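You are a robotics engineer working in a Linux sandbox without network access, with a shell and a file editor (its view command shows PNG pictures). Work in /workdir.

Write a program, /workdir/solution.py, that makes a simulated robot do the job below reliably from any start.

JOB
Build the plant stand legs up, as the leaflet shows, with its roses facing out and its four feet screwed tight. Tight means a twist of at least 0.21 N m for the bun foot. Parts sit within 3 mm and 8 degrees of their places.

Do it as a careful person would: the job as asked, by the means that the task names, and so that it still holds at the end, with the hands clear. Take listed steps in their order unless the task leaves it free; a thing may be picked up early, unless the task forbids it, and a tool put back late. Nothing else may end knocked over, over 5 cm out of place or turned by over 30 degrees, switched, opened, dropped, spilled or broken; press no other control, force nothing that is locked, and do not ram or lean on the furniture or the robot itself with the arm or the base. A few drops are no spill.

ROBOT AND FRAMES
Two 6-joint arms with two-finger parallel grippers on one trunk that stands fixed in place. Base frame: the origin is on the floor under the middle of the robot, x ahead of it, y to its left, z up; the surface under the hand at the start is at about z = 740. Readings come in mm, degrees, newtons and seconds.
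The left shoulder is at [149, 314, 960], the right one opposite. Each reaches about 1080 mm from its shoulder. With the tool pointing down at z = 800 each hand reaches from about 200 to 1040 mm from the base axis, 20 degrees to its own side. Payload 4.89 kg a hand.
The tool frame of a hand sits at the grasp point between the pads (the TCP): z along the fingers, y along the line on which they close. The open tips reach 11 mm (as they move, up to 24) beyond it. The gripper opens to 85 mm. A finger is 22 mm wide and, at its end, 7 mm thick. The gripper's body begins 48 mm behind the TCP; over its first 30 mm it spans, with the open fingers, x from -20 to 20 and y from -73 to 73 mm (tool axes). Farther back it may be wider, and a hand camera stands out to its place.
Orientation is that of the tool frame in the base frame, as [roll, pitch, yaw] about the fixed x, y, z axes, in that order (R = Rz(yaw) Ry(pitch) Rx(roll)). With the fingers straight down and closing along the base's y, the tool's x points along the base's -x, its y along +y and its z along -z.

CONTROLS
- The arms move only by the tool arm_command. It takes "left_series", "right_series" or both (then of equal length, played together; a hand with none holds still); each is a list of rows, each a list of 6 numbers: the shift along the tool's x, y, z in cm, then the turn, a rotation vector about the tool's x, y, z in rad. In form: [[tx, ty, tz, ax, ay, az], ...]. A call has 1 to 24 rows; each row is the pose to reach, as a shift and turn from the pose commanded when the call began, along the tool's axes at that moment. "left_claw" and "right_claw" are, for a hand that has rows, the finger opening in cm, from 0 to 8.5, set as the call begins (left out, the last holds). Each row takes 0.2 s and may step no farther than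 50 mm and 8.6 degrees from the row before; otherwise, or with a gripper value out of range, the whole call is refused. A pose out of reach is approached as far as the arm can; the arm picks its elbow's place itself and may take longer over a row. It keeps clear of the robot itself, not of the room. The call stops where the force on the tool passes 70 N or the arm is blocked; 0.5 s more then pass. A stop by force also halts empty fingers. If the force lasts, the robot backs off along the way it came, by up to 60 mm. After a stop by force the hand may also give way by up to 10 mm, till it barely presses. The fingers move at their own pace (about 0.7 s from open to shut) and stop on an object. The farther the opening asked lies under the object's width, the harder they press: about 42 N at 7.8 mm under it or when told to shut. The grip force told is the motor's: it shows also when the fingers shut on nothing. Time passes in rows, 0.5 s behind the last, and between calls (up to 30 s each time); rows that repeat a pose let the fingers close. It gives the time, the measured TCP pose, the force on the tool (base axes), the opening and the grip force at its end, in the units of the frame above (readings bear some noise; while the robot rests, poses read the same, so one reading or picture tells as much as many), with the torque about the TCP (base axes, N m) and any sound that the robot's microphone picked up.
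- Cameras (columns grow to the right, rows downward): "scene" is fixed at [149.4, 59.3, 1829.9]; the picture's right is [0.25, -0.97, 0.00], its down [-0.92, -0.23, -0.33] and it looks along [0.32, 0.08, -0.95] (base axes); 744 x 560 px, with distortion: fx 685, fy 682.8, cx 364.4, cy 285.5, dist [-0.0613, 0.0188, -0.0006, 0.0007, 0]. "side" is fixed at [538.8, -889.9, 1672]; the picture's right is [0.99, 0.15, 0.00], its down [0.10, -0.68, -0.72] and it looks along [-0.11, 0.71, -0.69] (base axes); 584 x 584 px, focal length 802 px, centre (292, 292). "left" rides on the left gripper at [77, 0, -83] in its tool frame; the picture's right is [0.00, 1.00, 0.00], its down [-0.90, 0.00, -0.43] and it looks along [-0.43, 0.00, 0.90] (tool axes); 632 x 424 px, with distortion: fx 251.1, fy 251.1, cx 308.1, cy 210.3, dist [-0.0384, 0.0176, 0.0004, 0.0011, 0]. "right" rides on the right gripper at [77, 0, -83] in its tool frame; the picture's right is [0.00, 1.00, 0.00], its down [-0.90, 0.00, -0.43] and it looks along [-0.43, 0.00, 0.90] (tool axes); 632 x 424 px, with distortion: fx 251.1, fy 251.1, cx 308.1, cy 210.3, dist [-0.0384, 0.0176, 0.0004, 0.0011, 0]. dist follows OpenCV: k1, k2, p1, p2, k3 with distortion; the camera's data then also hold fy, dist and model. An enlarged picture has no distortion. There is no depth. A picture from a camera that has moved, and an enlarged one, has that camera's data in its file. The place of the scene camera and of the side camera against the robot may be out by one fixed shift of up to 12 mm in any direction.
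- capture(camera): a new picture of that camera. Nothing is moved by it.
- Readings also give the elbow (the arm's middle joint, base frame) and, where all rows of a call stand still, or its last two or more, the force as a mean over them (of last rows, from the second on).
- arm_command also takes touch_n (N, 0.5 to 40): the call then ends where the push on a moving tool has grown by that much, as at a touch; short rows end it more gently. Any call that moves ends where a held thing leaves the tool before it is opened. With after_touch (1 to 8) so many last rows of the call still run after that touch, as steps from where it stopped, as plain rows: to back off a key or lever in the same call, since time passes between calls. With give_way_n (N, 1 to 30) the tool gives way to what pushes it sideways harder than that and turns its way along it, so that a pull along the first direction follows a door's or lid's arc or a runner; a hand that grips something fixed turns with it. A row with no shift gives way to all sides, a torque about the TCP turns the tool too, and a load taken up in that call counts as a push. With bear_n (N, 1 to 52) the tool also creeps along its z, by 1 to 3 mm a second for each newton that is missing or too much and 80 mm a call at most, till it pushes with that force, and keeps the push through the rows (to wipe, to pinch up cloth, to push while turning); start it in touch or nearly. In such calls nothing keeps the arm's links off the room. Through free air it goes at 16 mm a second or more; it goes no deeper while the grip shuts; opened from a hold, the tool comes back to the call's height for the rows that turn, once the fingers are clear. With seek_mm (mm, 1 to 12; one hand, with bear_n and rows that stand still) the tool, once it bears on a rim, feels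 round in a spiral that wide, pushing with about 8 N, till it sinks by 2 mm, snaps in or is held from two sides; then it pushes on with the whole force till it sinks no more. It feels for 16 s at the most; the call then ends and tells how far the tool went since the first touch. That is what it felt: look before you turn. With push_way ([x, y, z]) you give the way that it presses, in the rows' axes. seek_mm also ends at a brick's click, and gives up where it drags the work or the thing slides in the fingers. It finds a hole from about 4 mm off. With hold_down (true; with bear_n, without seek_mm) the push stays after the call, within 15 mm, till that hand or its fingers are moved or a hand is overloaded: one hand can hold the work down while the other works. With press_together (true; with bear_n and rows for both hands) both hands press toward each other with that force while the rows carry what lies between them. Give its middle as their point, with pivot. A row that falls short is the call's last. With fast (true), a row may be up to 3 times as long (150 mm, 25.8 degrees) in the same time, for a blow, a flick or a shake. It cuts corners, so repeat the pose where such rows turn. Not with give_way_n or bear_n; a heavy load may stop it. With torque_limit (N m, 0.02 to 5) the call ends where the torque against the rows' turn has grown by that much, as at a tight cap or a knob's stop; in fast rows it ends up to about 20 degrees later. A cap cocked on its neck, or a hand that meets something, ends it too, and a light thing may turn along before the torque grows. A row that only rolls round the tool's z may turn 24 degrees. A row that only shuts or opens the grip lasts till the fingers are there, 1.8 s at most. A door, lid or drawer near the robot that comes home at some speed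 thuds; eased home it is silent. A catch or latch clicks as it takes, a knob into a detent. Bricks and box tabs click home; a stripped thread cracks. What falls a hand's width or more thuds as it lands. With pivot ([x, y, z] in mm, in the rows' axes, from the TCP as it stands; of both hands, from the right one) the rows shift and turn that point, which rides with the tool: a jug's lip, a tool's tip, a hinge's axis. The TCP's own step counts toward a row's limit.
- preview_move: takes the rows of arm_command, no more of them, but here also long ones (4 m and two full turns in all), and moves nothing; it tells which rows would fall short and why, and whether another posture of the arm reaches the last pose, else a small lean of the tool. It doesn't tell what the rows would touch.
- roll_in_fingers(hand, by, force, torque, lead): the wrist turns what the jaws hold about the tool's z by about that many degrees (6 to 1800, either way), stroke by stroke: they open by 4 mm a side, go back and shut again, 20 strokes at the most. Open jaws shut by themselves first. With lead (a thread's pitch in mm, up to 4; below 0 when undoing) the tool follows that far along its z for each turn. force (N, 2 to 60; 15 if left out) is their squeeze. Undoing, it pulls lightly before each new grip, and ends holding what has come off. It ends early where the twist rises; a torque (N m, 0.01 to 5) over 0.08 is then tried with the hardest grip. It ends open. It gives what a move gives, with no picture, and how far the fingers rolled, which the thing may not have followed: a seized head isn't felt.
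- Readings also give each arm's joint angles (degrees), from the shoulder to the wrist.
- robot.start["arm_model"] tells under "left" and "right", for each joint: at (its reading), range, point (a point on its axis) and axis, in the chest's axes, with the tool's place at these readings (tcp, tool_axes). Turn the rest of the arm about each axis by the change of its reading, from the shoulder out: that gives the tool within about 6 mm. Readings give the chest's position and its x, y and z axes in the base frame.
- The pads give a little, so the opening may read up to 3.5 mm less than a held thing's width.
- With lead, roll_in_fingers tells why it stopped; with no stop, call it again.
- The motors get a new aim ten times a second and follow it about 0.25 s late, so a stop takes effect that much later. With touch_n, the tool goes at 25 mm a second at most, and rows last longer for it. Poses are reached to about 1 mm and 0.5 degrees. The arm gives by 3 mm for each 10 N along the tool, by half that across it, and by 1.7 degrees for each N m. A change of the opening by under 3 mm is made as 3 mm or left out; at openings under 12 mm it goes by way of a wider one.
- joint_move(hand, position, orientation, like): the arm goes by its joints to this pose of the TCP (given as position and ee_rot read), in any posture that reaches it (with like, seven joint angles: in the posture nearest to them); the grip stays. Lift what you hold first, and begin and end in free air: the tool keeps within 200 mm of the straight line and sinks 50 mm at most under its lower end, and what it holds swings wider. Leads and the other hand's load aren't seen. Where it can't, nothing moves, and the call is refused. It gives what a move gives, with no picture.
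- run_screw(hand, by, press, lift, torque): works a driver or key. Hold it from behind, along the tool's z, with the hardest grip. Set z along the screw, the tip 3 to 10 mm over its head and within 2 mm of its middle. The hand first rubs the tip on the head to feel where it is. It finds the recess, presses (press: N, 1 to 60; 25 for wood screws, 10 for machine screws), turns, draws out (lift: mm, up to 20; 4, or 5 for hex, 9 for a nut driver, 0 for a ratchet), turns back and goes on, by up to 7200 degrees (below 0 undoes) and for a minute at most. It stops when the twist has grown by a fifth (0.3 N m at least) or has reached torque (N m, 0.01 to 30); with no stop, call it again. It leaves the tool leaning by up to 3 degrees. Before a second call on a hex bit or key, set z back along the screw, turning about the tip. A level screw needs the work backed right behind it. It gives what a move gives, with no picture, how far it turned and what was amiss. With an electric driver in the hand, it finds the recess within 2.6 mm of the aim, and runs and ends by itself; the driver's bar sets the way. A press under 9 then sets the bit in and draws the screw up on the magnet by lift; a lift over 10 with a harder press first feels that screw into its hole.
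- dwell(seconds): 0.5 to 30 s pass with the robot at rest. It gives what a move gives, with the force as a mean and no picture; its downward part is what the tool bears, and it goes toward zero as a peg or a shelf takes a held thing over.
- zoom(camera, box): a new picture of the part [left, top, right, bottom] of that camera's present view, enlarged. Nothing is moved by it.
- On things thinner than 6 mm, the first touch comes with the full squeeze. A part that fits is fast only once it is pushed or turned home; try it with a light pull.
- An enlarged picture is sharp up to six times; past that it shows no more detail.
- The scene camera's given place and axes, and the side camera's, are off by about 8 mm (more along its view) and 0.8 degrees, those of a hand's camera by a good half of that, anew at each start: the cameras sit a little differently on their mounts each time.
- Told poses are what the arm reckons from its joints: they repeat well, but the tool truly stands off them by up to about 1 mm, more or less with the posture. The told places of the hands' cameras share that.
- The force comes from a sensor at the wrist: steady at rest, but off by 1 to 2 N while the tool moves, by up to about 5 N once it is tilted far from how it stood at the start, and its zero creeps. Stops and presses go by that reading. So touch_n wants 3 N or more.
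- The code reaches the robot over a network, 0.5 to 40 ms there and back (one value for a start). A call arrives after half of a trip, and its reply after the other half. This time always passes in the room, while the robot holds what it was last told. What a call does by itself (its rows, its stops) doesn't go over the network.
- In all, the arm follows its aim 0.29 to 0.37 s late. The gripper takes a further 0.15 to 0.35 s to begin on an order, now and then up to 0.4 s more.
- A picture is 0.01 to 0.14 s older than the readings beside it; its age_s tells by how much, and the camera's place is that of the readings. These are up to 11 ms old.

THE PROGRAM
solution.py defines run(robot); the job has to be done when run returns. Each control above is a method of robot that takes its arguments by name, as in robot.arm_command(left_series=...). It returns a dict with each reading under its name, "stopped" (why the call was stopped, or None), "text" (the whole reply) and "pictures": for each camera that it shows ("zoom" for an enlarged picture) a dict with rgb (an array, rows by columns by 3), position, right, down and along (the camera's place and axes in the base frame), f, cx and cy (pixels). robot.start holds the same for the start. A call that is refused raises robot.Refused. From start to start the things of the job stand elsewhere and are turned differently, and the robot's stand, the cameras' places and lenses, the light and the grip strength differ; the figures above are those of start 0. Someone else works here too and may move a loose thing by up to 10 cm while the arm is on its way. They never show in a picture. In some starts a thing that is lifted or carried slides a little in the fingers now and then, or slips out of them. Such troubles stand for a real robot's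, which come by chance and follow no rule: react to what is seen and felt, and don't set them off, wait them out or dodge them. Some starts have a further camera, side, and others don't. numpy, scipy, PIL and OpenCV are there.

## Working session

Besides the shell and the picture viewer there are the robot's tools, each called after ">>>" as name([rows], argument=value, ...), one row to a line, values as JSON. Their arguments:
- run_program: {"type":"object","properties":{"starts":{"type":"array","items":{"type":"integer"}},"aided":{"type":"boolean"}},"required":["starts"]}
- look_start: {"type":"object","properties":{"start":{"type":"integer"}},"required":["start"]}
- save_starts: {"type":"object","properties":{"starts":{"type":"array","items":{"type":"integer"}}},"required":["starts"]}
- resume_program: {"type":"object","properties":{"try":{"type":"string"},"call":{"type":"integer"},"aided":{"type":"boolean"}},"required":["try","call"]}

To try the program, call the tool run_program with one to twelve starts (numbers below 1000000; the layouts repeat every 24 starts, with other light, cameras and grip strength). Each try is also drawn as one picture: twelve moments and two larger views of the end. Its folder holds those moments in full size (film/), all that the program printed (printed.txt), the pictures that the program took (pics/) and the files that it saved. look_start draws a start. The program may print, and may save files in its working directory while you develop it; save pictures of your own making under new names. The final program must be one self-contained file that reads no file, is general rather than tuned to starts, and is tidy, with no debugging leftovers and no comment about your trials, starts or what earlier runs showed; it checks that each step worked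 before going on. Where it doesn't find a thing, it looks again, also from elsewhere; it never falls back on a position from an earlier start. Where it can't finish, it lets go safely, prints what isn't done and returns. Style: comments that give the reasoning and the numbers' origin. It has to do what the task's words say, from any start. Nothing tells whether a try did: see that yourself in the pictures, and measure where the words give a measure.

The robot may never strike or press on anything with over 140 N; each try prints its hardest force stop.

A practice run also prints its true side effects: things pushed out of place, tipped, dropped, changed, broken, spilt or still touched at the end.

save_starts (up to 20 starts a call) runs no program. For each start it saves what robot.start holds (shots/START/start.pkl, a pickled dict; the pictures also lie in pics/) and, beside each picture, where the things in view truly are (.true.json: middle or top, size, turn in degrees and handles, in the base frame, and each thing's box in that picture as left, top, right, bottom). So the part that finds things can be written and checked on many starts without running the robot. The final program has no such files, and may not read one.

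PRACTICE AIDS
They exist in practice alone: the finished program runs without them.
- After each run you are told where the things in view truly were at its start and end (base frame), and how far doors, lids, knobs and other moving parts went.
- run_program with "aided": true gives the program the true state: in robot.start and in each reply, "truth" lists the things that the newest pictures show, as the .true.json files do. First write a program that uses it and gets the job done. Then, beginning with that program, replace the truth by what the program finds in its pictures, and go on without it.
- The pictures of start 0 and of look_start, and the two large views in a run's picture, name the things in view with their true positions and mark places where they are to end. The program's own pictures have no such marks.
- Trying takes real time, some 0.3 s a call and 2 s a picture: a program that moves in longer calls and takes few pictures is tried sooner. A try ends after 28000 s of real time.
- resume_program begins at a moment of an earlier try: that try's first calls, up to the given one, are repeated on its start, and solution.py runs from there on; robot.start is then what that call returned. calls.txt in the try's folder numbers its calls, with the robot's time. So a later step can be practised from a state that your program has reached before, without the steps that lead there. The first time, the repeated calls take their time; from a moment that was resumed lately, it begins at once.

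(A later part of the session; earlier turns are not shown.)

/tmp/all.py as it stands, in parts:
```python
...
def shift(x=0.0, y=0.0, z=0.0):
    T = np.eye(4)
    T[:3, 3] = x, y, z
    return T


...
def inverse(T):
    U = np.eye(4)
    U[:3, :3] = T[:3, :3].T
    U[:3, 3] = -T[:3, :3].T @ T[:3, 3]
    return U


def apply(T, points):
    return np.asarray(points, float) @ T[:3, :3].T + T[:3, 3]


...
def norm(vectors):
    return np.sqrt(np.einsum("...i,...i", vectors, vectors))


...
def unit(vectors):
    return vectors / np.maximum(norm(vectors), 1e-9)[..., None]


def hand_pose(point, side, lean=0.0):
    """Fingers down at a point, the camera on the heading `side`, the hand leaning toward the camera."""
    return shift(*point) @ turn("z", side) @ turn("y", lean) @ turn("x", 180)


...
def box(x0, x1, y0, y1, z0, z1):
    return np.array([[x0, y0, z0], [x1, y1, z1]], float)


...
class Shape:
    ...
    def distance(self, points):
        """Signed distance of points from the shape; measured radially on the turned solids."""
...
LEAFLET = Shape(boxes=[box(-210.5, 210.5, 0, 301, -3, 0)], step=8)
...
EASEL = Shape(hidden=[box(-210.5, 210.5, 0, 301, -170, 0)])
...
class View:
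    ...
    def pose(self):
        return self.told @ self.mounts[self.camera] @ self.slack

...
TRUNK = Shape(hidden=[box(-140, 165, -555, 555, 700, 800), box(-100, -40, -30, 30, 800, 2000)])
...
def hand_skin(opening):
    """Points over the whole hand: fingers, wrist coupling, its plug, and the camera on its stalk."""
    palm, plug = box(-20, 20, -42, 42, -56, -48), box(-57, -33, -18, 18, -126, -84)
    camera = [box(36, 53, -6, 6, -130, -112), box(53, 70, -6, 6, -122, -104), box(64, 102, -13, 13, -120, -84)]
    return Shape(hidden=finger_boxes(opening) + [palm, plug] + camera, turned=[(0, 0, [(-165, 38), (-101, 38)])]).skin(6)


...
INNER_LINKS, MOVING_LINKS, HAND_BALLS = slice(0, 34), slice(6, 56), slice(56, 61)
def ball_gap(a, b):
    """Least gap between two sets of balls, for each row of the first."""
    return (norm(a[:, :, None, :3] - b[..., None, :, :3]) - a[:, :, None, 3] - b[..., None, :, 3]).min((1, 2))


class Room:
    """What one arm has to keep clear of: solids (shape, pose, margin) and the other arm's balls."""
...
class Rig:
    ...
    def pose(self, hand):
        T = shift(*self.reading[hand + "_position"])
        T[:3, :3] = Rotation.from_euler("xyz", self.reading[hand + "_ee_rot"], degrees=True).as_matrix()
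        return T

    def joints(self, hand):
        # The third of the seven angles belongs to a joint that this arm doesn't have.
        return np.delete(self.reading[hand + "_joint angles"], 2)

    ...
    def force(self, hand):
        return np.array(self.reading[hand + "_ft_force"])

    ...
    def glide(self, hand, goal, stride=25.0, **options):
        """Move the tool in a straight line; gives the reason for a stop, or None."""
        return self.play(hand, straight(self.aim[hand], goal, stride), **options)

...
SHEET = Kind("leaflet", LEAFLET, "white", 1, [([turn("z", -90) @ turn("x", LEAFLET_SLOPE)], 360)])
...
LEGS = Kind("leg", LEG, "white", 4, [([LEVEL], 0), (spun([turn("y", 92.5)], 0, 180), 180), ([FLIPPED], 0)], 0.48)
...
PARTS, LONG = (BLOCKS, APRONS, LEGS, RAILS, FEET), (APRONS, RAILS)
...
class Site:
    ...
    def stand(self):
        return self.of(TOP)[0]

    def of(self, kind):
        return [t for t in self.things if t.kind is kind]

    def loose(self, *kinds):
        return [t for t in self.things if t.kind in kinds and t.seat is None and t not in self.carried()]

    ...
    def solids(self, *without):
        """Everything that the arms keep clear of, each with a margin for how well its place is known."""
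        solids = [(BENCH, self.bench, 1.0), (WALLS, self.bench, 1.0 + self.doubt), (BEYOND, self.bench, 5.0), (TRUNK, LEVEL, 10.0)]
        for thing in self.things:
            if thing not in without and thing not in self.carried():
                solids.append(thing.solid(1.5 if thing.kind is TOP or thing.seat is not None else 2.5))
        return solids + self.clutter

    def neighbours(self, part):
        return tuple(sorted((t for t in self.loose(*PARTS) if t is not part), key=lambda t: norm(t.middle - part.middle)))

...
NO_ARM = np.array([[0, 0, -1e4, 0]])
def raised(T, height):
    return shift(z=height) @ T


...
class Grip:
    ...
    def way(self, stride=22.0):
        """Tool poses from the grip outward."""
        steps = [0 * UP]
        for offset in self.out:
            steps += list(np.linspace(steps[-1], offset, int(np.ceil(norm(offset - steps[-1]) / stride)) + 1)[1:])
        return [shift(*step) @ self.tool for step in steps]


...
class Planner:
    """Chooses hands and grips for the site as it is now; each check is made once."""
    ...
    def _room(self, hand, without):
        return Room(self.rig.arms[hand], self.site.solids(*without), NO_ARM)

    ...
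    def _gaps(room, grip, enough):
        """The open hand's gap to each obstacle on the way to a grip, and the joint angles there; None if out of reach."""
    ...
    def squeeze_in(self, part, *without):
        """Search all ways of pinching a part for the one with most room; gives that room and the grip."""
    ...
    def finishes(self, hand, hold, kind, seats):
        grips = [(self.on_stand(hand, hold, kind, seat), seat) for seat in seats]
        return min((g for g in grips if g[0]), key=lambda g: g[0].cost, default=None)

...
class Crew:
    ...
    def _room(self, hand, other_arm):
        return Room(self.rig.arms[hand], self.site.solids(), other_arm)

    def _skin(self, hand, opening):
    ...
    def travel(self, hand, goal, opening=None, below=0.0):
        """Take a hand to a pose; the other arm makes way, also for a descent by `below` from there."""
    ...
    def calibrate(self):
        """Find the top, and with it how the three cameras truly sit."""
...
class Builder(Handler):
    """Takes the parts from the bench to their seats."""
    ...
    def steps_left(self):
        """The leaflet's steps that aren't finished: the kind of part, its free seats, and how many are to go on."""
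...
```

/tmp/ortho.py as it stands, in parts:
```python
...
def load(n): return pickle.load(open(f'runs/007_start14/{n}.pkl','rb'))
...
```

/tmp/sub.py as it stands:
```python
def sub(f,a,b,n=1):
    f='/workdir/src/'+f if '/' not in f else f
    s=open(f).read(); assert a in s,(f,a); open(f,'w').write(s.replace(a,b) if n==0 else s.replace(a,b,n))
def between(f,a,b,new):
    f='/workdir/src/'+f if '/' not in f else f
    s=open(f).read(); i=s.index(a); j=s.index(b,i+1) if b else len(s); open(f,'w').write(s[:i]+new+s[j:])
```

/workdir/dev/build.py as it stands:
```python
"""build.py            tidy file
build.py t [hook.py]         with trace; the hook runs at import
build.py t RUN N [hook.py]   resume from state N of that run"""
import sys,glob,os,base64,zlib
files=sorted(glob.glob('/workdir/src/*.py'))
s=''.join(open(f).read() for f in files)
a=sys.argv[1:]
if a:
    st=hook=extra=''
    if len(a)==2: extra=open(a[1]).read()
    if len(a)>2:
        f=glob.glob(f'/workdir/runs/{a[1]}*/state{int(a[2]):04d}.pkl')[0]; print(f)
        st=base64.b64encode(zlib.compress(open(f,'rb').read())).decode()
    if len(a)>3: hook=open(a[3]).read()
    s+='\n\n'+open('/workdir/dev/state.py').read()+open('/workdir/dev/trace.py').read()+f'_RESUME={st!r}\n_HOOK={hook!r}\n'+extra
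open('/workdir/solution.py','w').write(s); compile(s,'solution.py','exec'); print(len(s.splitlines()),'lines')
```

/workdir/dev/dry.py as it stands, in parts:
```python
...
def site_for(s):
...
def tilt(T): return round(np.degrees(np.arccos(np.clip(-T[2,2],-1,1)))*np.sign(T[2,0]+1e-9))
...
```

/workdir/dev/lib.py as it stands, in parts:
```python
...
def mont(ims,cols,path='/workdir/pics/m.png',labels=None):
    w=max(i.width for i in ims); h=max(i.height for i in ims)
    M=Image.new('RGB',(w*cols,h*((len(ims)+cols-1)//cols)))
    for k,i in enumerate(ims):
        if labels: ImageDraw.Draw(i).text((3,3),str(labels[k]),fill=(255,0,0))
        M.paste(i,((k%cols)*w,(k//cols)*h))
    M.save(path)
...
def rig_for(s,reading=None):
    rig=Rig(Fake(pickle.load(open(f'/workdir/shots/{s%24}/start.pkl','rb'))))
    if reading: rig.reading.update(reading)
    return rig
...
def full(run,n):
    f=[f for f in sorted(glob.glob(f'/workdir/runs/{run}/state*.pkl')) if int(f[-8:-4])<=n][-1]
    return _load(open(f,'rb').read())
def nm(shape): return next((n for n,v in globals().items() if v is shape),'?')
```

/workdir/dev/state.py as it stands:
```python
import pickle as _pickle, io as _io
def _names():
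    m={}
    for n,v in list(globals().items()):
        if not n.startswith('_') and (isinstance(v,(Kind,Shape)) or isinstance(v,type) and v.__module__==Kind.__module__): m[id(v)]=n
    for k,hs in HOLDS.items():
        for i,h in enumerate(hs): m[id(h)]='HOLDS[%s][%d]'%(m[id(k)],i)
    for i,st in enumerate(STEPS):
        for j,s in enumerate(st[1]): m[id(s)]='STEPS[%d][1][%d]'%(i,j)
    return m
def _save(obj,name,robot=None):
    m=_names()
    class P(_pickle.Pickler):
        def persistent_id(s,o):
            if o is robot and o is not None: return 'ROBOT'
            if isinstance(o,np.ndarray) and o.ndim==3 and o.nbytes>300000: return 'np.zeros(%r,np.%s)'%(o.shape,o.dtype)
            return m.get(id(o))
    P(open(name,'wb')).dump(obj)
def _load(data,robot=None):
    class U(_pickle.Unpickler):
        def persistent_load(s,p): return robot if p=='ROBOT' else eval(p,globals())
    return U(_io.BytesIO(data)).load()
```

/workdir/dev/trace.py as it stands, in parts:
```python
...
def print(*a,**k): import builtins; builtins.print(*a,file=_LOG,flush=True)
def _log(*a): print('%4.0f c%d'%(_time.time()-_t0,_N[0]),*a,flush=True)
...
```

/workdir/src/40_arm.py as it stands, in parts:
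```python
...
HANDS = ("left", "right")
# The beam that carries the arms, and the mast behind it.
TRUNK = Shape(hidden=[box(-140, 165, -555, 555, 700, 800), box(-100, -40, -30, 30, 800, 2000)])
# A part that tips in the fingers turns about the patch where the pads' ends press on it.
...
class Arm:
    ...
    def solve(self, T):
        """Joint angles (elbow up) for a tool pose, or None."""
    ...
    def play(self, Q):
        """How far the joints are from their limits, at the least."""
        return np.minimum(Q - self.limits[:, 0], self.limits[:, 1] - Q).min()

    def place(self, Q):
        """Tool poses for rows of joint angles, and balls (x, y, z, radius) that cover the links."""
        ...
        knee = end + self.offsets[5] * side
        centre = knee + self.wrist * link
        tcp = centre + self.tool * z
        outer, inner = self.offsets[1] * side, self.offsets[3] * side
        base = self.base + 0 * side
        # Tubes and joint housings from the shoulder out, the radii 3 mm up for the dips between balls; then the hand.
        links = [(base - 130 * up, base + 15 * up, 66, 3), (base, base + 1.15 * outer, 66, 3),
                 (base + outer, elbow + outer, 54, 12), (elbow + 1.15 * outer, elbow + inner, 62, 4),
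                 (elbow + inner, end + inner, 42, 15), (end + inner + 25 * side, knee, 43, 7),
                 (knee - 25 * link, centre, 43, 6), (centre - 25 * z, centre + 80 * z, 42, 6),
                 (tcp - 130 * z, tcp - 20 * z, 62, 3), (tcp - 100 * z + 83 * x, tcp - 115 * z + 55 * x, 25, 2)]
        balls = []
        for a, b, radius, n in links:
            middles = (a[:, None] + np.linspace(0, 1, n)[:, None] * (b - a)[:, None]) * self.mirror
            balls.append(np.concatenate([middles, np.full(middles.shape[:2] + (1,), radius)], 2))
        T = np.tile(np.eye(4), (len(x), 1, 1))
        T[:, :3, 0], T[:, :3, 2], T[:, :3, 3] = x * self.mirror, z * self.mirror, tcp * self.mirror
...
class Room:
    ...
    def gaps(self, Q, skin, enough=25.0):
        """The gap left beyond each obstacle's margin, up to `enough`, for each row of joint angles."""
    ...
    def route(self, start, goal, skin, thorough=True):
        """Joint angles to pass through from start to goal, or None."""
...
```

```bash
cd /workdir; cat > /tmp/t5.py <<'E'
import sys; sys.path.insert(0,'/workdir/dev')
from lib import *
for run,n in (('023_start24',723),('023_start24',898),('023_start24',901)):
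    try: b,k,then=full(run,n)
    except Exception as e: print(e); continue
    balls=b.rig.balls('right'); d=TRUNK.distance(balls[6:,:3])-balls[6:,3]; print(k,d.min(),d.argmin()+6,balls[d.argmin()+6])
    sk=apply(b.rig.pose('right'),hand_skin(32)); print('  hand',TRUNK.distance(sk).min(),'other',ball_gap(balls[None,6:],b.rig.balls('left')), 'own',ball_gap(balls[None,HAND_BALLS],balls[None,INNER_LINKS]))
    g=norm(balls[:,None,:3]-b.rig.balls('left')[None,:,:3])-balls[:,None,3]-b.rig.balls('left')[None,:,3]; print('  ',np.unravel_index(g.argmin(),g.shape))
b,k,then=full('023_start24',708); print(k,then[:1])
b,k,then=full('023_start24',709); print(k,then[:1],b.site.stand.pose[:3,3],b.rig.pose('right')[:3,3],b.rig.pose('left')[:3,3])
E
python3 /tmp/t5.py; grep "PICK\|TROUBLE\|set down" runs/023_start24/log.txt | tail -32 | cut -c1-120
```

```text
723 68.07832019522006 50 [  42.39 -103.01 1539.2    42.  ]
  hand 80.7711185839899 other [235.51] own [99.73]
   (np.int64(57), np.int64(18))
898 30.104678480517308 56 [  50.01  -49.55 1339.32   62.  ]
  hand 25.381892472544052 other [168.84] own [118.45]
   (np.int64(56), np.int64(18))
898 30.104678480517308 56 [  50.01  -49.55 1339.32   62.  ]
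  hand 25.381892472544052 other [168.84] own [118.45]
   (np.int64(56), np.int64(18))
701 ()
709 ('recover',) [419.73 170.75 739.21] [283.8 512.8 883.6] [ 563.5  285.1 1148.7]
 753 c585 TROUBLE the left arm finds no way to a resting pose
 764 c596 PICK leg [466. 321. 796.] right lean 0 cost 0.0
 801 c627 PICK leg [283. 336. 787.] right lean 0 cost 0.0
 841 c658 PICK leg [382. 488. 787.] right lean 20 cost 0.6
 842 c658 TROUBLE the left arm finds no way to a resting pose
 852 c668 PICK leg [382. 488. 787.] right lean 20 cost 0.6
 866 c677 TROUBLE the left arm finds no way to a resting pose
 885 c691 set down at [284. 516. 739.]
 904 c701 PICK leg [284. 516. 787.] right lean 20 cost 0.6
 914 c709 TROUBLE the left arm finds no way to a resting pose
 935 c722 set down at [284. 516. 739.]
 940 c723 TROUBLE the right arm stopped on its way: fell short
 952 c736 set down at [284. 516. 739.]
 955 c736 TROUBLE the left arm finds no way to a resting pose
 965 c747 set down at [284. 516. 739.]
 991 c758 PICK leg [284. 516. 787.] right lean 20 cost 0.6
1002 c767 TROUBLE the left arm finds no way to a resting pose
1023 c780 set down at [283. 336. 739.]
1043 c790 PICK leg [283. 336. 787.] right lean 0 cost 0.0
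1053 c798 TROUBLE the left arm finds no way to a resting pose
1072 c812 set down at [283. 336. 739.]
1089 c822 PICK leg [283. 336. 787.] right lean 0 cost 0.0
1098 c830 TROUBLE the left arm finds no way to a resting pose
1114 c843 set down at [283. 336. 739.]
1133 c853 PICK leg [283. 336. 787.] right lean 0 cost 0.0
1147 c862 TROUBLE the left arm finds no way to a resting pose
1165 c875 set down at [283. 336. 739.]
1185 c886 PICK leg [283. 336. 787.] right lean 0 cost 0.0
1193 c894 TROUBLE the left arm finds no way to a resting pose
1202 c898 TROUBLE the right arm stopped on its way: fell short
1205 c901 TROUBLE the right arm stopped on its way: fell short
1206 c903 set down at [283. 336. 739.]
```

View /workdir/runs/023_start24/film.png

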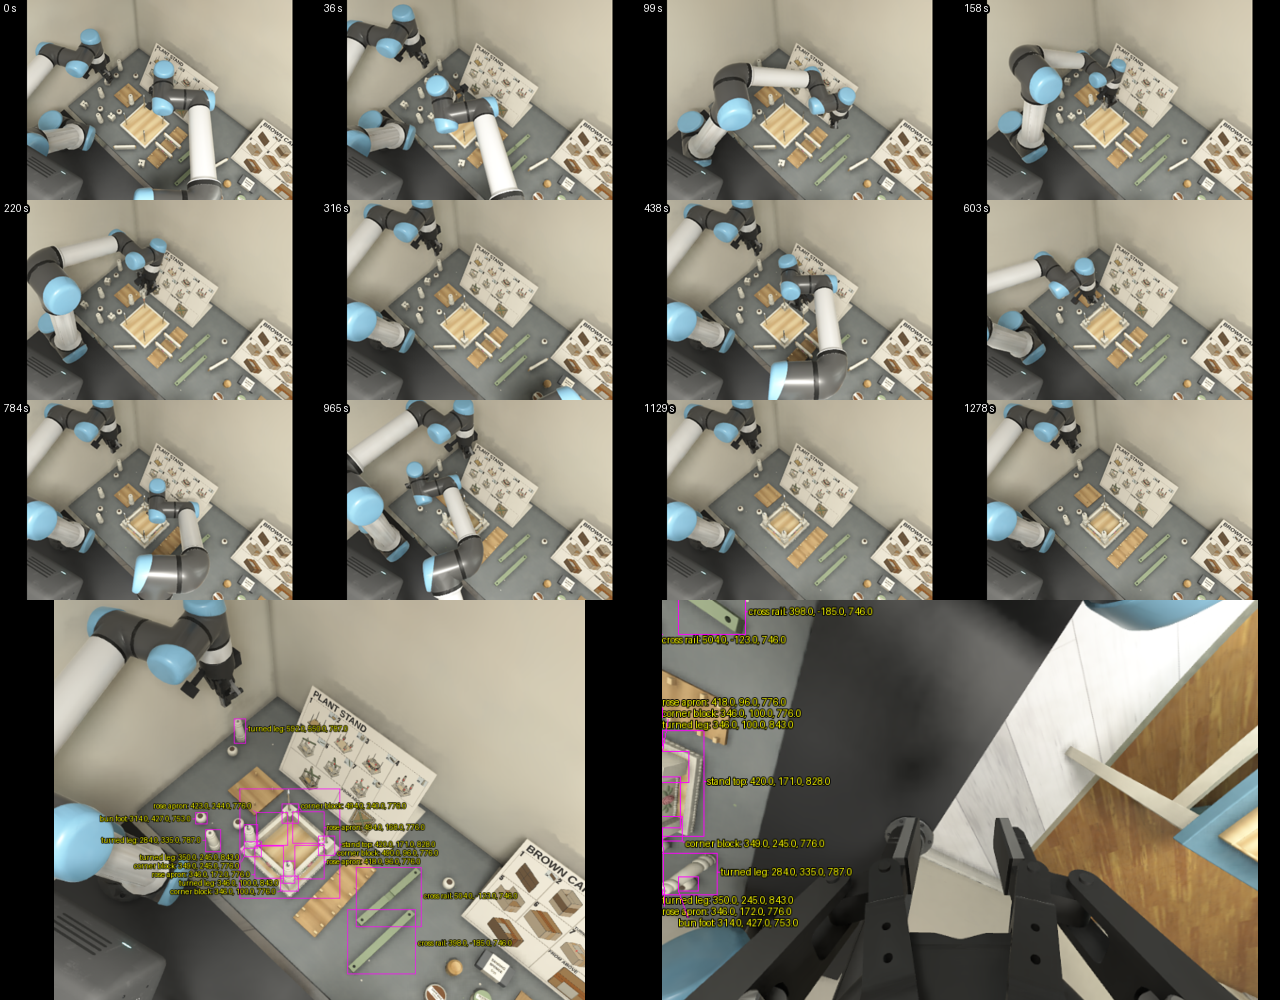

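```bash
cd /workdir; python3 - <<'E'
import sys; sys.path.insert(0,'/tmp')
from sub import *
sub('40_arm.py','(elbow + inner, end + inner, 42, 15)','(elbow + inner, end + inner, 60, 15)')
sub('40_arm.py','box(-100, -40, -30, 30, 800, 2000)','box(-160, 60, -110, 110, 800, 2000)')
E
cat > /tmp/h_probe.py <<'E'
def _run(robot):
    b=Builder(robot); b.calibrate(); rig,site=b.rig,b.site
    rnd=np.random.default_rng(int(rig.lenses['scene'].focal[0]))
    B=site.bench; walls=[(B[:3,1],B[:3,1]@B[:3,3]+2),(B[:3,0],B[:3,0]@B[:3,3]+600)]
    out=[]
    groups={'tip':None,'w1':range(37,44),'w2':range(44,50),'w3':range(50,56),'fore':range(22,37),'elbow':range(18,22)}
    for name in ['tip']*3+['w1','w2','w3','w1','w2','fore','elbow']*4:
        for k in range(6000):
            hand=HANDS[rnd.integers(2)]; arm=rig.arms[hand]; wi=rnd.integers(2); n,d=walls[wi]
            p=apply(B,[rnd.uniform(-250,500),rnd.uniform(-800,-50),rnd.uniform(280,520)])
            T=hand_pose(p,rnd.uniform(0,360),rnd.uniform(-85,85))
            for it in range(3):
                q=arm.solve(T)
                if q is None: break
                balls=arm.place(q)[1][0][:56]; g=d-balls[:,:3]@n-balls[:,3]; gh=d-(apply(T,hand_skin(0 if name=='tip' else 85))@n).max()
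                tg=gh if name=='tip' else g[list(groups[name])].min()
                if it<2: T=shift(*n*(tg-30))@T
            if q is None or abs(tg-30)>2 or arm.solve(shift(*n*40)@T) is None: continue
            if name=='tip':
                if g.min()<70 or T[:3,2]@n<.9: continue
            elif gh<tg+25 or np.delete(g,list(groups[name])).min()<tg+(0 if name in('elbow','fore') else 1): continue
            room=b._room(hand,NO_ARM)
            if room.gaps(q[None],hand_skin(85)).min()<20: continue
            break
        else: _log('none',name); continue
        try: b.travel(hand,T,0 if name=='tip' else 85)
        except Trouble: continue
        for s in range(6,42,2):
            st=rig.play(hand,[shift(*n*s)@T]); t=[l for l in rig.reading['text'].split('\n') if 'leant' in l]
            if t or st or norm(rig.force(hand))>6: break
        q=rig.joints(hand); P=rig.pose(hand); balls=arm.place(arm.solve(P) if arm.solve(P) is not None else q)[1][0][:56]; g=d-balls[:,:3]@n-balls[:,3]
        _log(name,hand,'wall',wi,'ball',g.argmin(),'gap %.1f'%g.min(),'hand %.1f'%(d-(apply(P,hand_skin(0))@n).max()),t,st,rig.force(hand))
        out.append((name,hand,wi,n,d,P,q,t)); _pickle.dump(out,open('probes.pkl','wb'))
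        rig.glide(hand,T)
E
python3 dev/build.py t /tmp/h_probe.py
```

```text
2659 lines
```

>>> run_program(starts=[0,21], aided=true)

```text
start 0: the program ran to its end; ended at 556 s after 427 calls; force stops 0; side effects: none; picture: runs/029_start0/film.png
truly, at the start (base frame, mm): stand top middle [419.0, 171.0, 828.0], turned 179.0 degrees; corner block middle [246.0, 26.0, 760.0], turned 122.0 degrees; rose apron middle [249.0, 155.0, 760.0], turned 134.0 degrees; turned leg middle [266.0, 370.0, 787.0], turned -106.0 degrees; corner block middle [322.0, 337.0, 760.0], turned 6.0 degrees; rose apron middle [375.0, -10.0, 766.0], turned -90.0 degrees; turned leg middle [465.0, 321.0, 796.0], turned 174.0 degrees; corner block middle [468.0, 532.0, 760.0], turned -56.0 degrees; rose apron middle [445.0, -10.0, 766.0], turned -90.0 degrees; turned leg middle [380.0, 487.0, 787.0], turned -72.0 degrees; corner block middle [265.0, 511.0, 760.0], turned -80.0 degrees; rose apron middle [511.0, -271.0, 760.0], turned 161.0 degrees; turned leg middle [592.0, 550.0, 787.0], turned -171.0 degrees; cross rail middle [504.0, -123.0, 746.0], turned 173.0 degrees; cross rail middle [398.0, -185.0, 746.0], turned -6.0 degrees; bun foot middle [314.0, 427.0, 753.0], turned -82.0 degrees
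truly, at the end (base frame, mm): stand top middle [419.0, 171.0, 828.0], turned 179.0 degrees; corner block middle [246.0, 26.0, 760.0], turned 122.0 degrees; rose apron middle [249.0, 155.0, 760.0], turned 134.0 degrees; turned leg middle [266.0, 370.0, 787.0], turned -106.0 degrees; corner block middle [322.0, 337.0, 760.0], turned 6.0 degrees; rose apron middle [375.0, -10.0, 766.0], turned -90.0 degrees; turned leg middle [465.0, 321.0, 796.0], turned 174.0 degrees; corner block middle [468.0, 532.0, 760.0], turned -56.0 degrees; rose apron middle [445.0, -10.0, 766.0], turned -90.0 degrees; turned leg middle [380.0, 487.0, 787.0], turned -72.0 degrees; corner block middle [265.0, 511.0, 760.0], turned -80.0 degrees; rose apron middle [511.0, -271.0, 760.0], turned 161.0 degrees; turned leg middle [592.0, 550.0, 787.0], turned -171.0 degrees; cross rail middle [504.0, -123.0, 746.0], turned 173.0 degrees; cross rail middle [398.0, -185.0, 746.0], turned -6.0 degrees; bun foot middle [314.0, 427.0, 753.0], turned -82.0 degrees

start 21: the program ran to its end; ended at 527 s after 382 calls; force stops 0; side effects: none; picture: runs/029_start21/film.png
truly, at the start (base frame, mm): stand top middle [472.0, 240.0, 828.0], turned -90.0 degrees; corner block middle [391.0, 446.0, 760.0], turned -16.0 degrees; rose apron middle [305.0, 23.0, 760.0], turned 82.0 degrees; turned leg middle [604.0, 197.0, 787.0], turned -161.0 degrees; corner block middle [339.0, 272.0, 760.0], turned -177.0 degrees; rose apron middle [450.0, 22.0, 766.0], turned -81.0 degrees; turned leg middle [351.0, 381.0, 787.0], turned 117.0 degrees; corner block middle [286.0, 126.0, 760.0], turned -64.0 degrees; rose apron middle [520.0, 33.0, 766.0], turned -81.0 degrees; turned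 leg middle [299.0, 600.0, 787.0], turned 112.0 degrees; corner block middle [324.0, 526.0, 760.0], turned -124.0 degrees; rose apron middle [589.0, 44.0, 766.0], turned -81.0 degrees; turned leg middle [282.0, 243.0, 787.0], turned 153.0 degrees; cross rail middle [391.0, -76.0, 746.0], turned -2.0 degrees; cross rail middle [402.0, -158.0, 746.0], turned 5.0 degrees; bun foot middle [483.0, 566.0, 753.0], turned 83.0 degrees
truly, at the end (base frame, mm): stand top middle [472.0, 240.0, 828.0], turned -90.0 degrees; corner block middle [391.0, 446.0, 760.0], turned -16.0 degrees; rose apron middle [305.0, 23.0, 760.0], turned 82.0 degrees; turned leg middle [604.0, 197.0, 787.0], turned -161.0 degrees; corner block middle [339.0, 272.0, 760.0], turned -177.0 degrees; rose apron middle [450.0, 22.0, 766.0], turned -81.0 degrees; turned leg middle [351.0, 381.0, 787.0], turned 117.0 degrees; corner block middle [286.0, 126.0, 760.0], turned -64.0 degrees; rose apron middle [520.0, 33.0, 766.0], turned -81.0 degrees; turned leg middle [299.0, 600.0, 787.0], turned 112.0 degrees; corner block middle [324.0, 526.0, 760.0], turned -124.0 degrees; rose apron middle [589.0, 44.0, 766.0], turned -81.0 degrees; turned leg middle [282.0, 243.0, 787.0], turned 153.0 degrees; cross rail middle [391.0, -76.0, 746.0], turned -2.0 degrees; cross rail middle [402.0, -158.0, 746.0], turned 5.0 degrees; bun foot middle [483.0, 566.0, 753.0], turned 83.0 degrees
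```

```bash
cd /workdir; cat runs/029_start{0,21}/log.txt | grep -v calibrated | sed 's/leant on something, up to//; s/^ *[0-9]* c[0-9]* //; s/\[[^]]*\]$//' | sort | cut -c1-110
```

```text
TROUBLE the left arm stopped on its way: fell short
elbow left wall 0 ball 21 gap 13.7 hand 426.7 [] None 
elbow left wall 0 ball 21 gap 22.0 hand 381.2 [] None 
elbow left wall 0 ball 21 gap 28.6 hand 317.3 [] None 
elbow left wall 0 ball 21 gap 31.5 hand 383.9 [] None 
end cpu 49
end cpu 60
fore left wall 0 ball 36 gap 5.4 hand 70.5 [] None 
fore left wall 1 ball 36 gap 6.6 hand 135.3 ['the left forearm  6 N'] None 
fore left wall 1 ball 36 gap 6.7 hand 145.4 ['the left forearm  21 N'] None 
fore left wall 1 ball 36 gap 6.8 hand 150.6 ['the left forearm  24 N'] None 
fore left wall 1 ball 50 gap 6.0 hand 102.0 ['the left forearm  17 N'] None 
fore right wall 1 ball 50 gap 4.0 hand 133.4 ['the right forearm  32 N'] None 
none elbow
none elbow
none elbow
none elbow
none fore
none fore
none w2
none w2
none w2
none w2
none w2
none w2
none w2
none w2
none w2
none w2
none w2
none w2
none w2
none w2
none w2
none w2
tip left wall 1 ball 55 gap 128.3 hand -5.3 [] None 
tip left wall 1 ball 55 gap 140.5 hand -2.1 [] None 
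tip right wall 1 ball 55 gap 129.4 hand -2.7 [] None 
tip right wall 1 ball 55 gap 130.4 hand -4.8 [] None 
tip right wall 1 ball 55 gap 132.6 hand -5.4 [] None 
w1 left wall 0 ball 37 gap -0.4 hand 88.0 [] None 
w1 left wall 0 ball 37 gap -1.2 hand 184.6 [] None 
w1 left wall 0 ball 37 gap -1.6 hand 190.8 [] None 
w1 left wall 0 ball 37 gap -1.6 hand 45.5 [] None 
w1 left wall 0 ball 37 gap -1.6 hand 82.0 [] None 
w1 left wall 0 ball 37 gap -3.2 hand 210.0 [] None 
w1 left wall 0 ball 37 gap -4.1 hand 218.5 [] None 
w1 left wall 0 ball 37 gap -4.6 hand 223.9 [] None 
w1 left wall 0 ball 37 gap -5.2 hand 55.6 [] None 
w1 left wall 0 ball 37 gap -6.3 hand 206.3 [] None 
w1 left wall 0 ball 37 gap -7.0 hand 152.8 [] None 
w1 left wall 0 ball 37 gap 1.3 hand 189.7 [] None 
w1 left wall 0 ball 37 gap 3.3 hand 92.7 [] None 
w1 left wall 0 ball 37 gap 3.7 hand 71.9 [] None 
w1 left wall 0 ball 37 gap 3.9 hand 146.8 [] None 
w1 left wall 0 ball 37 gap 5.4 hand 121.0 [] None 
w3 left wall 1 ball 50 gap -2.8 hand 52.5 ['the left wrist  7 N'] None 
w3 left wall 1 ball 50 gap -2.8 hand 58.1 ['the left wrist  13 N'] None 
w3 left wall 1 ball 50 gap -4.0 hand 64.2 ['the left wrist  15 N'] None 
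w3 left wall 1 ball 50 gap -4.3 hand 41.6 ['the left wrist  8 N'] None 
w3 left wall 1 ball 50 gap -5.0 hand 110.2 ['the left wrist  9 N'] None 
w3 left wall 1 ball 50 gap -5.0 hand 116.9 ['the left wrist  13 N'] None 
w3 right wall 1 ball 50 gap -2.6 hand 63.2 ['the right wrist  10 N'] None 
w3 right wall 1 ball 50 gap -4.4 hand 54.1 ['the right wrist  31 N'] None 
```

```bash
cd /workdir; cat > /tmp/t5.py <<'E'
import sys; sys.path.insert(0,'/workdir/dev')
from lib import *
for s in (0,21):
    rig=rig_for(s)
    for name,hand,wi,n,d,P,q,t in pickle.load(open(f'/workdir/runs/029_start{s}/probes.pkl','rb')):
        if name in('tip',): continue
        arm=rig.arms[hand]; q2=arm.solve(P); balls=arm.place(q if q2 is None else q2)[1][0]
        e,w=balls[22,:3],balls[36,:3]; X=unit(w-e); Y=unit(balls[37,:3]-balls[43,:3]); Z=np.cross(X,Y); Z*=-np.sign(Z[2])
        h=d+3-w@n
        if h<80: print(name,n@np.c_[X,Y,Z],'support %.1f'%h,t)
E
python3 /tmp/t5.py | sort -k1,1
```

```text
fore [ 0.35  0.52 -0.78] support 68.4 []
fore [0.92 0.37 0.15] support 69.3 ['the left forearm leant on something, up to 17 N']
fore [0.93 0.32 0.19] support 69.7 ['the left forearm leant on something, up to 21 N']
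fore [0.93 0.36 0.1 ] support 69.6 ['the left forearm leant on something, up to 6 N']
fore [0.95 0.25 0.17] support 67.4 ['the right forearm leant on something, up to 32 N']
fore [0.95 0.31 0.02] support 69.8 ['the left forearm leant on something, up to 24 N']
w1 [ 0.21  0.98 -0.01] support 67.3 []
w1 [ 0.26  0.96 -0.04] support 63.1 []
w1 [ 0.26  0.96 -0.05] support 65.5 []
w1 [ 0.28  0.96 -0.08] support 65.9 []
w1 [ 0.29  0.91 -0.3 ] support 67.1 []
w1 [ 0.29  0.96 -0.04] support 64.7 []
w1 [ 0.33  0.92 -0.22] support 70.2 []
w1 [ 0.35  0.93 -0.12] support 68.0 []
w1 [ 0.36  0.92 -0.13] support 67.4 []
w1 [ 0.4   0.92 -0.06] support 68.5 []
w1 [ 0.41  0.91 -0.09] support 74.1 []
w1 [0.22 0.98 0.02] support 68.8 []
w1 [0.31 0.95 0.04] support 63.5 []
w1 [0.32 0.95 0.03] support 72.9 []
w1 [0.39 0.92 0.05] support 72.9 []
w1 [0.41 0.91 0.02] support 72.5 []
w3 [ 0.99  0.13 -0.04] support 77.8 ['the left wrist leant on something, up to 13 N']
```

```bash
cd /workdir; python3 - <<'E'
import sys; sys.path.insert(0,'/tmp')
from sub import *
between('40_arm.py','        # Tubes and joint housings from the shoulder out','                 (knee - 25 * link','''        # Tubes and joint housings from the shoulder out, the radii 3 mm up for the dips between balls; then the hand.
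        # Touched against a wall, the forearm proves as thick as its elbow all along, and 12 mm longer than it looks.
        links = [(base - 130 * up, base + 15 * up, 66, 3), (base, base + 1.15 * outer, 66, 3),
                 (base + outer, elbow + outer, 62, 12), (elbow + 1.15 * outer, elbow + inner, 66, 4),
                 (elbow + inner, end + inner + 12 * unit(end - elbow), 61, 15), (end + inner + 25 * side, knee, 43, 7),
''')
E
cat > /tmp/t5.py <<'E'
import sys; sys.path.insert(0,'/workdir/dev')
from lib import *
b,k,then=full('023_start24',709); rig,site=b.rig,b.site
seats=list(b.steps_left())[0][1]; load=site.loads['right']
put,seat=Planner(rig,site).finishes('right',load.hold,LEGS,seats)
goal=raised(put.tool,164); print(goal[:3,3],rig.arms['right'].solve(goal),rig.joints('right'),[ (site.stand.pose@s)[:3,3] for s in seats])
skin=b._skin('right',None); way=b._room('right',NO_ARM).route(rig.joints('right'),rig.arms['right'].solve(goal),skin); print(np.array(way))
ends=rig.arms['right'].place([way[0],way[-1],rig.arms['right'].solve(put.tool)])[1]
room=b._room('left',rig.balls('right'))
for T,q in b.rests['left']:
    g=room.gaps(q[None],hand_skin(85))[0]
    if g[:-1].min()>=12: print(T[:3,3],[ball_gap(rig.arms['left'].place(q)[1][:,6:],e).round()[0] for e in ends])
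E
python3 /tmp/t5.py | head -50; OMP_NUM_THREADS=1 timeout 550 python3 dev/dry.py
```

```text
[ 488.14   94.84 1043.83] [ 36.79  14.76  95.07 129.15  84.78 -14.57] [ 68.2  65.   34.3 119.4  89.   -2.8] [array([489.49,  96.58, 795.22]), array([493.91, 240.52, 795.19])]
[[ 68.2   65.    34.3  119.4   89.    -2.8 ]
 [ 36.13  18.75  74.53 117.53  88.07  -8.2 ]
 [ 36.79  14.76  95.07 129.15  84.78 -14.57]]
[ 480.1  420.  1150. ] [np.float64(31.0), np.float64(224.0), np.float64(274.0)]
[ 390.1  420.  1150. ] [np.float64(29.0), np.float64(235.0), np.float64(280.0)]
[ 390.1  420.  1070. ] [np.float64(-3.0), np.float64(221.0), np.float64(254.0)]
[ 480.1  420.  1070. ] [np.float64(30.0), np.float64(208.0), np.float64(247.0)]
[ 378.86  334.59 1150.  ] [np.float64(-19.0), np.float64(158.0), np.float64(208.0)]
[ 390.1  420.  1000. ] [np.float64(-15.0), np.float64(220.0), np.float64(238.0)]
[ 562.38  285.41 1150.  ] [np.float64(52.0), np.float64(112.0), np.float64(175.0)]
[ 480.1  420.  1000. ] [np.float64(27.0), np.float64(207.0), np.float64(228.0)]
[ 465.79  311.3  1150.  ] [np.float64(31.0), np.float64(119.0), np.float64(179.0)]
[ 285.27  290.   1150.  ] [np.float64(-23.0), np.float64(166.0), np.float64(203.0)]
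[ 378.86  334.59 1070.  ] [np.float64(-78.0), np.float64(144.0), np.float64(176.0)]
[ 562.38  285.41 1070.  ] [np.float64(50.0), np.float64(89.0), np.float64(139.0)]
[ 378.86  334.59 1000.  ] [np.float64(-81.0), np.float64(143.0), np.float64(161.0)]
[ 465.79  311.3  1070.  ] [np.float64(-1.0), np.float64(100.0), np.float64(143.0)]
[ 285.27  290.   1070.  ] [np.float64(-73.0), np.float64(160.0), np.float64(179.0)]
[ 243.95  236.15 1150.  ] [np.float64(-21.0), np.float64(156.0), np.float64(183.0)]
[ 345.89  255.   1150.  ] [np.float64(-34.0), np.float64(103.0), np.float64(146.0)]
[ 285.27  290.   1000.  ] [np.float64(-76.0), np.float64(159.0), np.float64(166.0)]
[ 465.79  311.3  1000.  ] [np.float64(-33.0), np.float64(99.0), np.float64(123.0)]
[ 243.95  236.15 1000.  ] [np.float64(-54.0), np.float64(156.0), np.float64(156.0)]
[ 562.38  285.41 1000.  ] [np.float64(45.0), np.float64(87.0), np.float64(116.0)]
[ 243.95  236.15 1070.  ] [np.float64(-56.0), np.float64(156.0), np.float64(169.0)]
[ 345.89  255.   1070.  ] [np.float64(-100.0), np.float64(93.0), np.float64(119.0)]
[ 510.43  160.   1150.  ] [np.float64(86.0), np.float64(-15.0), np.float64(57.0)]
[ 345.89  255.   1000.  ] [np.float64(-99.0), np.float64(92.0), np.float64(103.0)]
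[ 423.83  210.   1150.  ] [np.float64(16.0), np.float64(30.0), np.float64(87.0)]
[ 293.45  186.65 1150.  ] [np.float64(-50.0), np.float64(86.0), np.float64(114.0)]
[ 293.45  186.65 1000.  ] [np.float64(-99.0), np.float64(88.0), np.float64(87.0)]
[ 423.83  210.   1000.  ] [np.float64(-53.0), np.float64(11.0), np.float64(32.0)]
[ 293.45  186.65 1070.  ] [np.float64(-111.0), np.float64(87.0), np.float64(104.0)]
[ 423.83  210.   1070.  ] [np.float64(-12.0), np.float64(13.0), np.float64(54.0)]
[ 510.43  160.   1070.  ] [np.float64(67.0), np.float64(-44.0), np.float64(18.0)]
[ 510.43  160.   1000.  ] [np.float64(43.0), np.float64(-48.0), np.float64(-11.0)]
[ 357.08  123.02 1000.  ] [np.float64(-78.0), np.float64(2.0), np.float64(-1.0)]
[ 357.08  123.02 1070.  ] [np.float64(-41.0), np.float64(-1.0), np.float64(18.0)]
[ 357.08  123.02 1150.  ] [np.float64(-18.0), np.float64(-2.0), np.float64(27.0)]
[ 270.1    56.27 1000.  ] [np.float64(-94.0), np.float64(36.0), np.float64(17.0)]
[ 270.1    56.27 1070.  ] [np.float64(-86.0), np.float64(20.0), np.float64(19.0)]
[ 270.1    56.27 1150.  ] [np.float64(-64.0), np.float64(17.0), np.float64(52.0)]
[ 427.8   52.3 1150. ] [np.float64(60.0), np.float64(-90.0), np.float64(-55.0)]
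[ 427.8   52.3 1000. ] [np.float64(11.0), np.float64(-75.0), np.float64(-86.0)]
[ 427.8   52.3 1070. ] [np.float64(32.0), np.float64(-84.0), np.float64(-81.0)]
[ 320.1   -30.33 1000.  ] [np.float64(-41.0), np.float64(-59.0), np.float64(-78.0)]
[ 194.69  -82.28 1000.  ] [np.float64(-103.0), np.float64(25.0), np.float64(37.0)]
[ 320.1   -30.33 1070.  ] [np.float64(-23.0), np.float64(-66.0), np.float64(-70.0)]
[ 194.69  -82.28 1070.  ] [np.float64(-105.0), np.float64(46.0), np.float64(17.0)]
0  T*Bl40(0,2) 13s Bl30(1,5e14) *Ar0(0,0) *Fl-32(1,1) 3s T=37
1   T=10
2  *Fr-20(7,1) Br30(2,8e14) T=11
3   T=9
4  *Ll-28(4,1) 3s T=17
5   T=14
6  *Bl-20(4,1) *Ll-28(1,1) 4s T=18
7  T*Lr38(0,1) 13s *Br-20(6,1) T=24
8  T*Bl-37(0,1) 16s T*Bl8(0,1) 17s T=50
9  Br20(1,4e7) 11s T*Br7(0,1) 22s FAIL corner block [462. -57.] T=51
10  T*Br-35(0,2) 29s Br20(1,4e7) 19s *Br0(0,1) FAIL bun foot [ 486. -165.] T=79
11  *Ar0(0,0) T=17
12  *Bl20(2,1) T=12
13  Br20(1,4e7) 19s FAIL bun foot [ 437. -115.] T=38
14  *Bl20(1,1) T=14
15  T*Bl-9(0,0) 23s *Br20(1,1) T=39
16  Ll-45(4,1) T=12
17  T*Bl29(0,1) 12s *Bl40(2,2) T=24
18  T*Bl28(0,1) 13s *Ll-27(1,1) 4s T=27
19  *Bl40(2,1) *Ar0(0,1) T=12
20   T=8
21  *Bl0(3,0) T=18
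22  *Bl-45(5,2) T=11
23  T*Fl7(0,0) 20s *Ll-27(1,1) 4s T=31
```

```bash
cd /workdir; cat > /tmp/p3.py <<'E'
import sys; sys.path.insert(0,'/workdir/dev')
from lib import *
from dry import site_for,tilt
def one(a):
    s,xy=a; rig,site=site_for(s); out=[]
    p=min(site.loose(*PARTS),key=lambda t:norm(apply(inverse(site.bench),t.middle)[:2]-xy))
    P=Planner(rig,site)
    for name,wo in (('all',()),('no nb',site.neighbours(p)),('no stand',(site.stand,)),('no stand,nb',(site.stand,*site.neighbours(p)))):
        gap,g=P.squeeze_in(p,*wo); sol=site.solids(p,*wo); room=Room(rig.arms[g.hand],sol,NO_ARM); gaps,Q=P._gaps(room,g,12.)
        out.append(f'{s} {name}: {gap:.1f} {g.hand} tilt {tilt(g.tool)} '+(' '.join(f'{nm(x[0])}:{v:.0f}' for x,v in zip(sol,gaps) if v<11)+f' q {Q[0].round()}' if gaps is not None else ''))
    B=inverse(site.bench)
    out.append(f'   stand {apply(B,site.stand.pose[:3,3])[:2].round()} shoulder R {apply(B,rig.arms["right"].shoulder)[:2].round()} L {apply(B,rig.arms["left"].shoulder)[:2].round()} dist {[round(norm(rig.arms[h].shoulder-p.middle)) for h in HANDS]} sheet {apply(B@site.of(SHEET)[0].pose,[-210,0,0])[:2].round()}')
    return '\n'.join(out)
if __name__=='__main__':
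    import multiprocessing as mp
    with mp.Pool(2) as p:
        for l in p.imap(one,[(9,(462,-57)),(10,(486,-165)),(13,(437,-115)),(23,(466,-169))]): print(l,flush=True)
E
OMP_NUM_THREADS=1 timeout 550 python3 /tmp/p3.py; python3 - <<'E'
import sys; sys.path.insert(0,'/workdir/dev')
from lib import *
from dry import site_for
ims=[]
for s in (9,10,13,23):
    rig,site=site_for(s); B=inverse(site.bench); im=Image.new('RGB',(760,560),'white'); d=ImageDraw.Draw(im)
    f=lambda p:(40-p[1]*.55,380-p[0]*.55)
    d.polygon([f(p) for p in ((0,0),(600,0),(600,-1300),(0,-1300))],outline='black')
    for sh,T,m in site.solids()[4:]:
        for pc in sh.pieces:
            P=apply(B@T,pc if sh is not EASEL else LEAFLET.hull); h=cv2.convexHull(np.float32([f(p) for p in P]))[:,0]; d.polygon([tuple(x) for x in h],outline='blue' if nm(sh)!='?' else 'grey')
    for h in HANDS:
        x,y=f(apply(B,rig.arms[h].shoulder)); d.ellipse([x-8,y-8,x+8,y+8],outline='red')
    ims.append(im.crop((0,30,760,560)))
mont(ims,2,labels=[9,10,13,23])
E
```

```text
9 all: -24.0 right tilt 47 STAND:-24 EASEL:-6 q [ -9.  91.  10. 144.  70. 160.]
9 no nb: -24.0 right tilt 47 STAND:-24 EASEL:-6 q [ -9.  91.  10. 144.  70. 160.]
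9 no stand: 12.0 right tilt 45 BENCH:10 q [ -7.  91.  10. 145.  79. 169.]
9 no stand,nb: 12.0 right tilt -47  q [ -7.  90.  12. 148.  80. -10.]
   stand [ 266. -396.] shoulder R [-257. -847.] L [-851. -253.] dist [1343, 1087] sheet [ 396. -213.]
10 all: -29.6 right tilt -43 BENCH:-1 STAND:-25 EASEL:-30 PEG_BOARD:5 LEG:-14 q [ -1.  88.  17. 146. 103.  14.]
10 no nb: -29.6 right tilt -43 BENCH:-1 STAND:-25 EASEL:-30 PEG_BOARD:5 q [ -1.  88.  17. 146. 103.  14.]
10 no stand: -21.3 right tilt -50 BENCH:1 EASEL:-21 PEG_BOARD:-5 LEG:-13 BLOCK:7 q [  2.  93.  10. 147. 116.  24.]
10 no stand,nb: -21.3 right tilt -50 BENCH:1 EASEL:-21 PEG_BOARD:-5 q [  2.  93.  10. 147. 116.  24.]
   stand [ 153. -394.] shoulder R [-204. -947.] L [-801. -356.] dist [1318, 1064] sheet [ 388. -227.]
13 all: 3.5 right tilt -26 BENCH:1 STAND:4 EASEL:3 LEG:3 q [-10.  84.  13. 118.  74. -37.]
13 no nb: -6.6 right tilt 26 BENCH:1 STAND:5 EASEL:-7 q [-10.  85.  12. 118.  75. 146.]
13 no stand: 4.0 right tilt -26 BENCH:1 EASEL:4 LEG:4 q [-10.  84.  13. 117.  73. -38.]
13 no stand,nb: 12.0 right tilt 51 BENCH:2 q [   1.   86.   25.  154.  120. -152.]
   stand [ 251. -411.] shoulder R [-256. -847.] L [-850. -253.] dist [1311, 1029] sheet [ 393. -196.]
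23 all: 2.1 left tilt 7 BENCH:2 WALLS:2 EASEL:2 q [-25.  62.  50. 106.  85.  40.]
23 no nb: 2.0 left tilt 7 BENCH:2 WALLS:2 EASEL:2 q [-25.  62.  50. 106.  85.  40.]
23 no stand: 2.1 left tilt 7 BENCH:2 WALLS:2 EASEL:2 q [-25.  62.  50. 106.  85.  40.]
23 no stand,nb: 2.0 left tilt 7 BENCH:2 WALLS:2 EASEL:2 q [-25.  62.  50. 106.  85.  40.]
   stand [ 220. -404.] shoulder R [ -337. -1210.] L [-337. -370.] dist [853, 1331] sheet [ 393. -210.]
```

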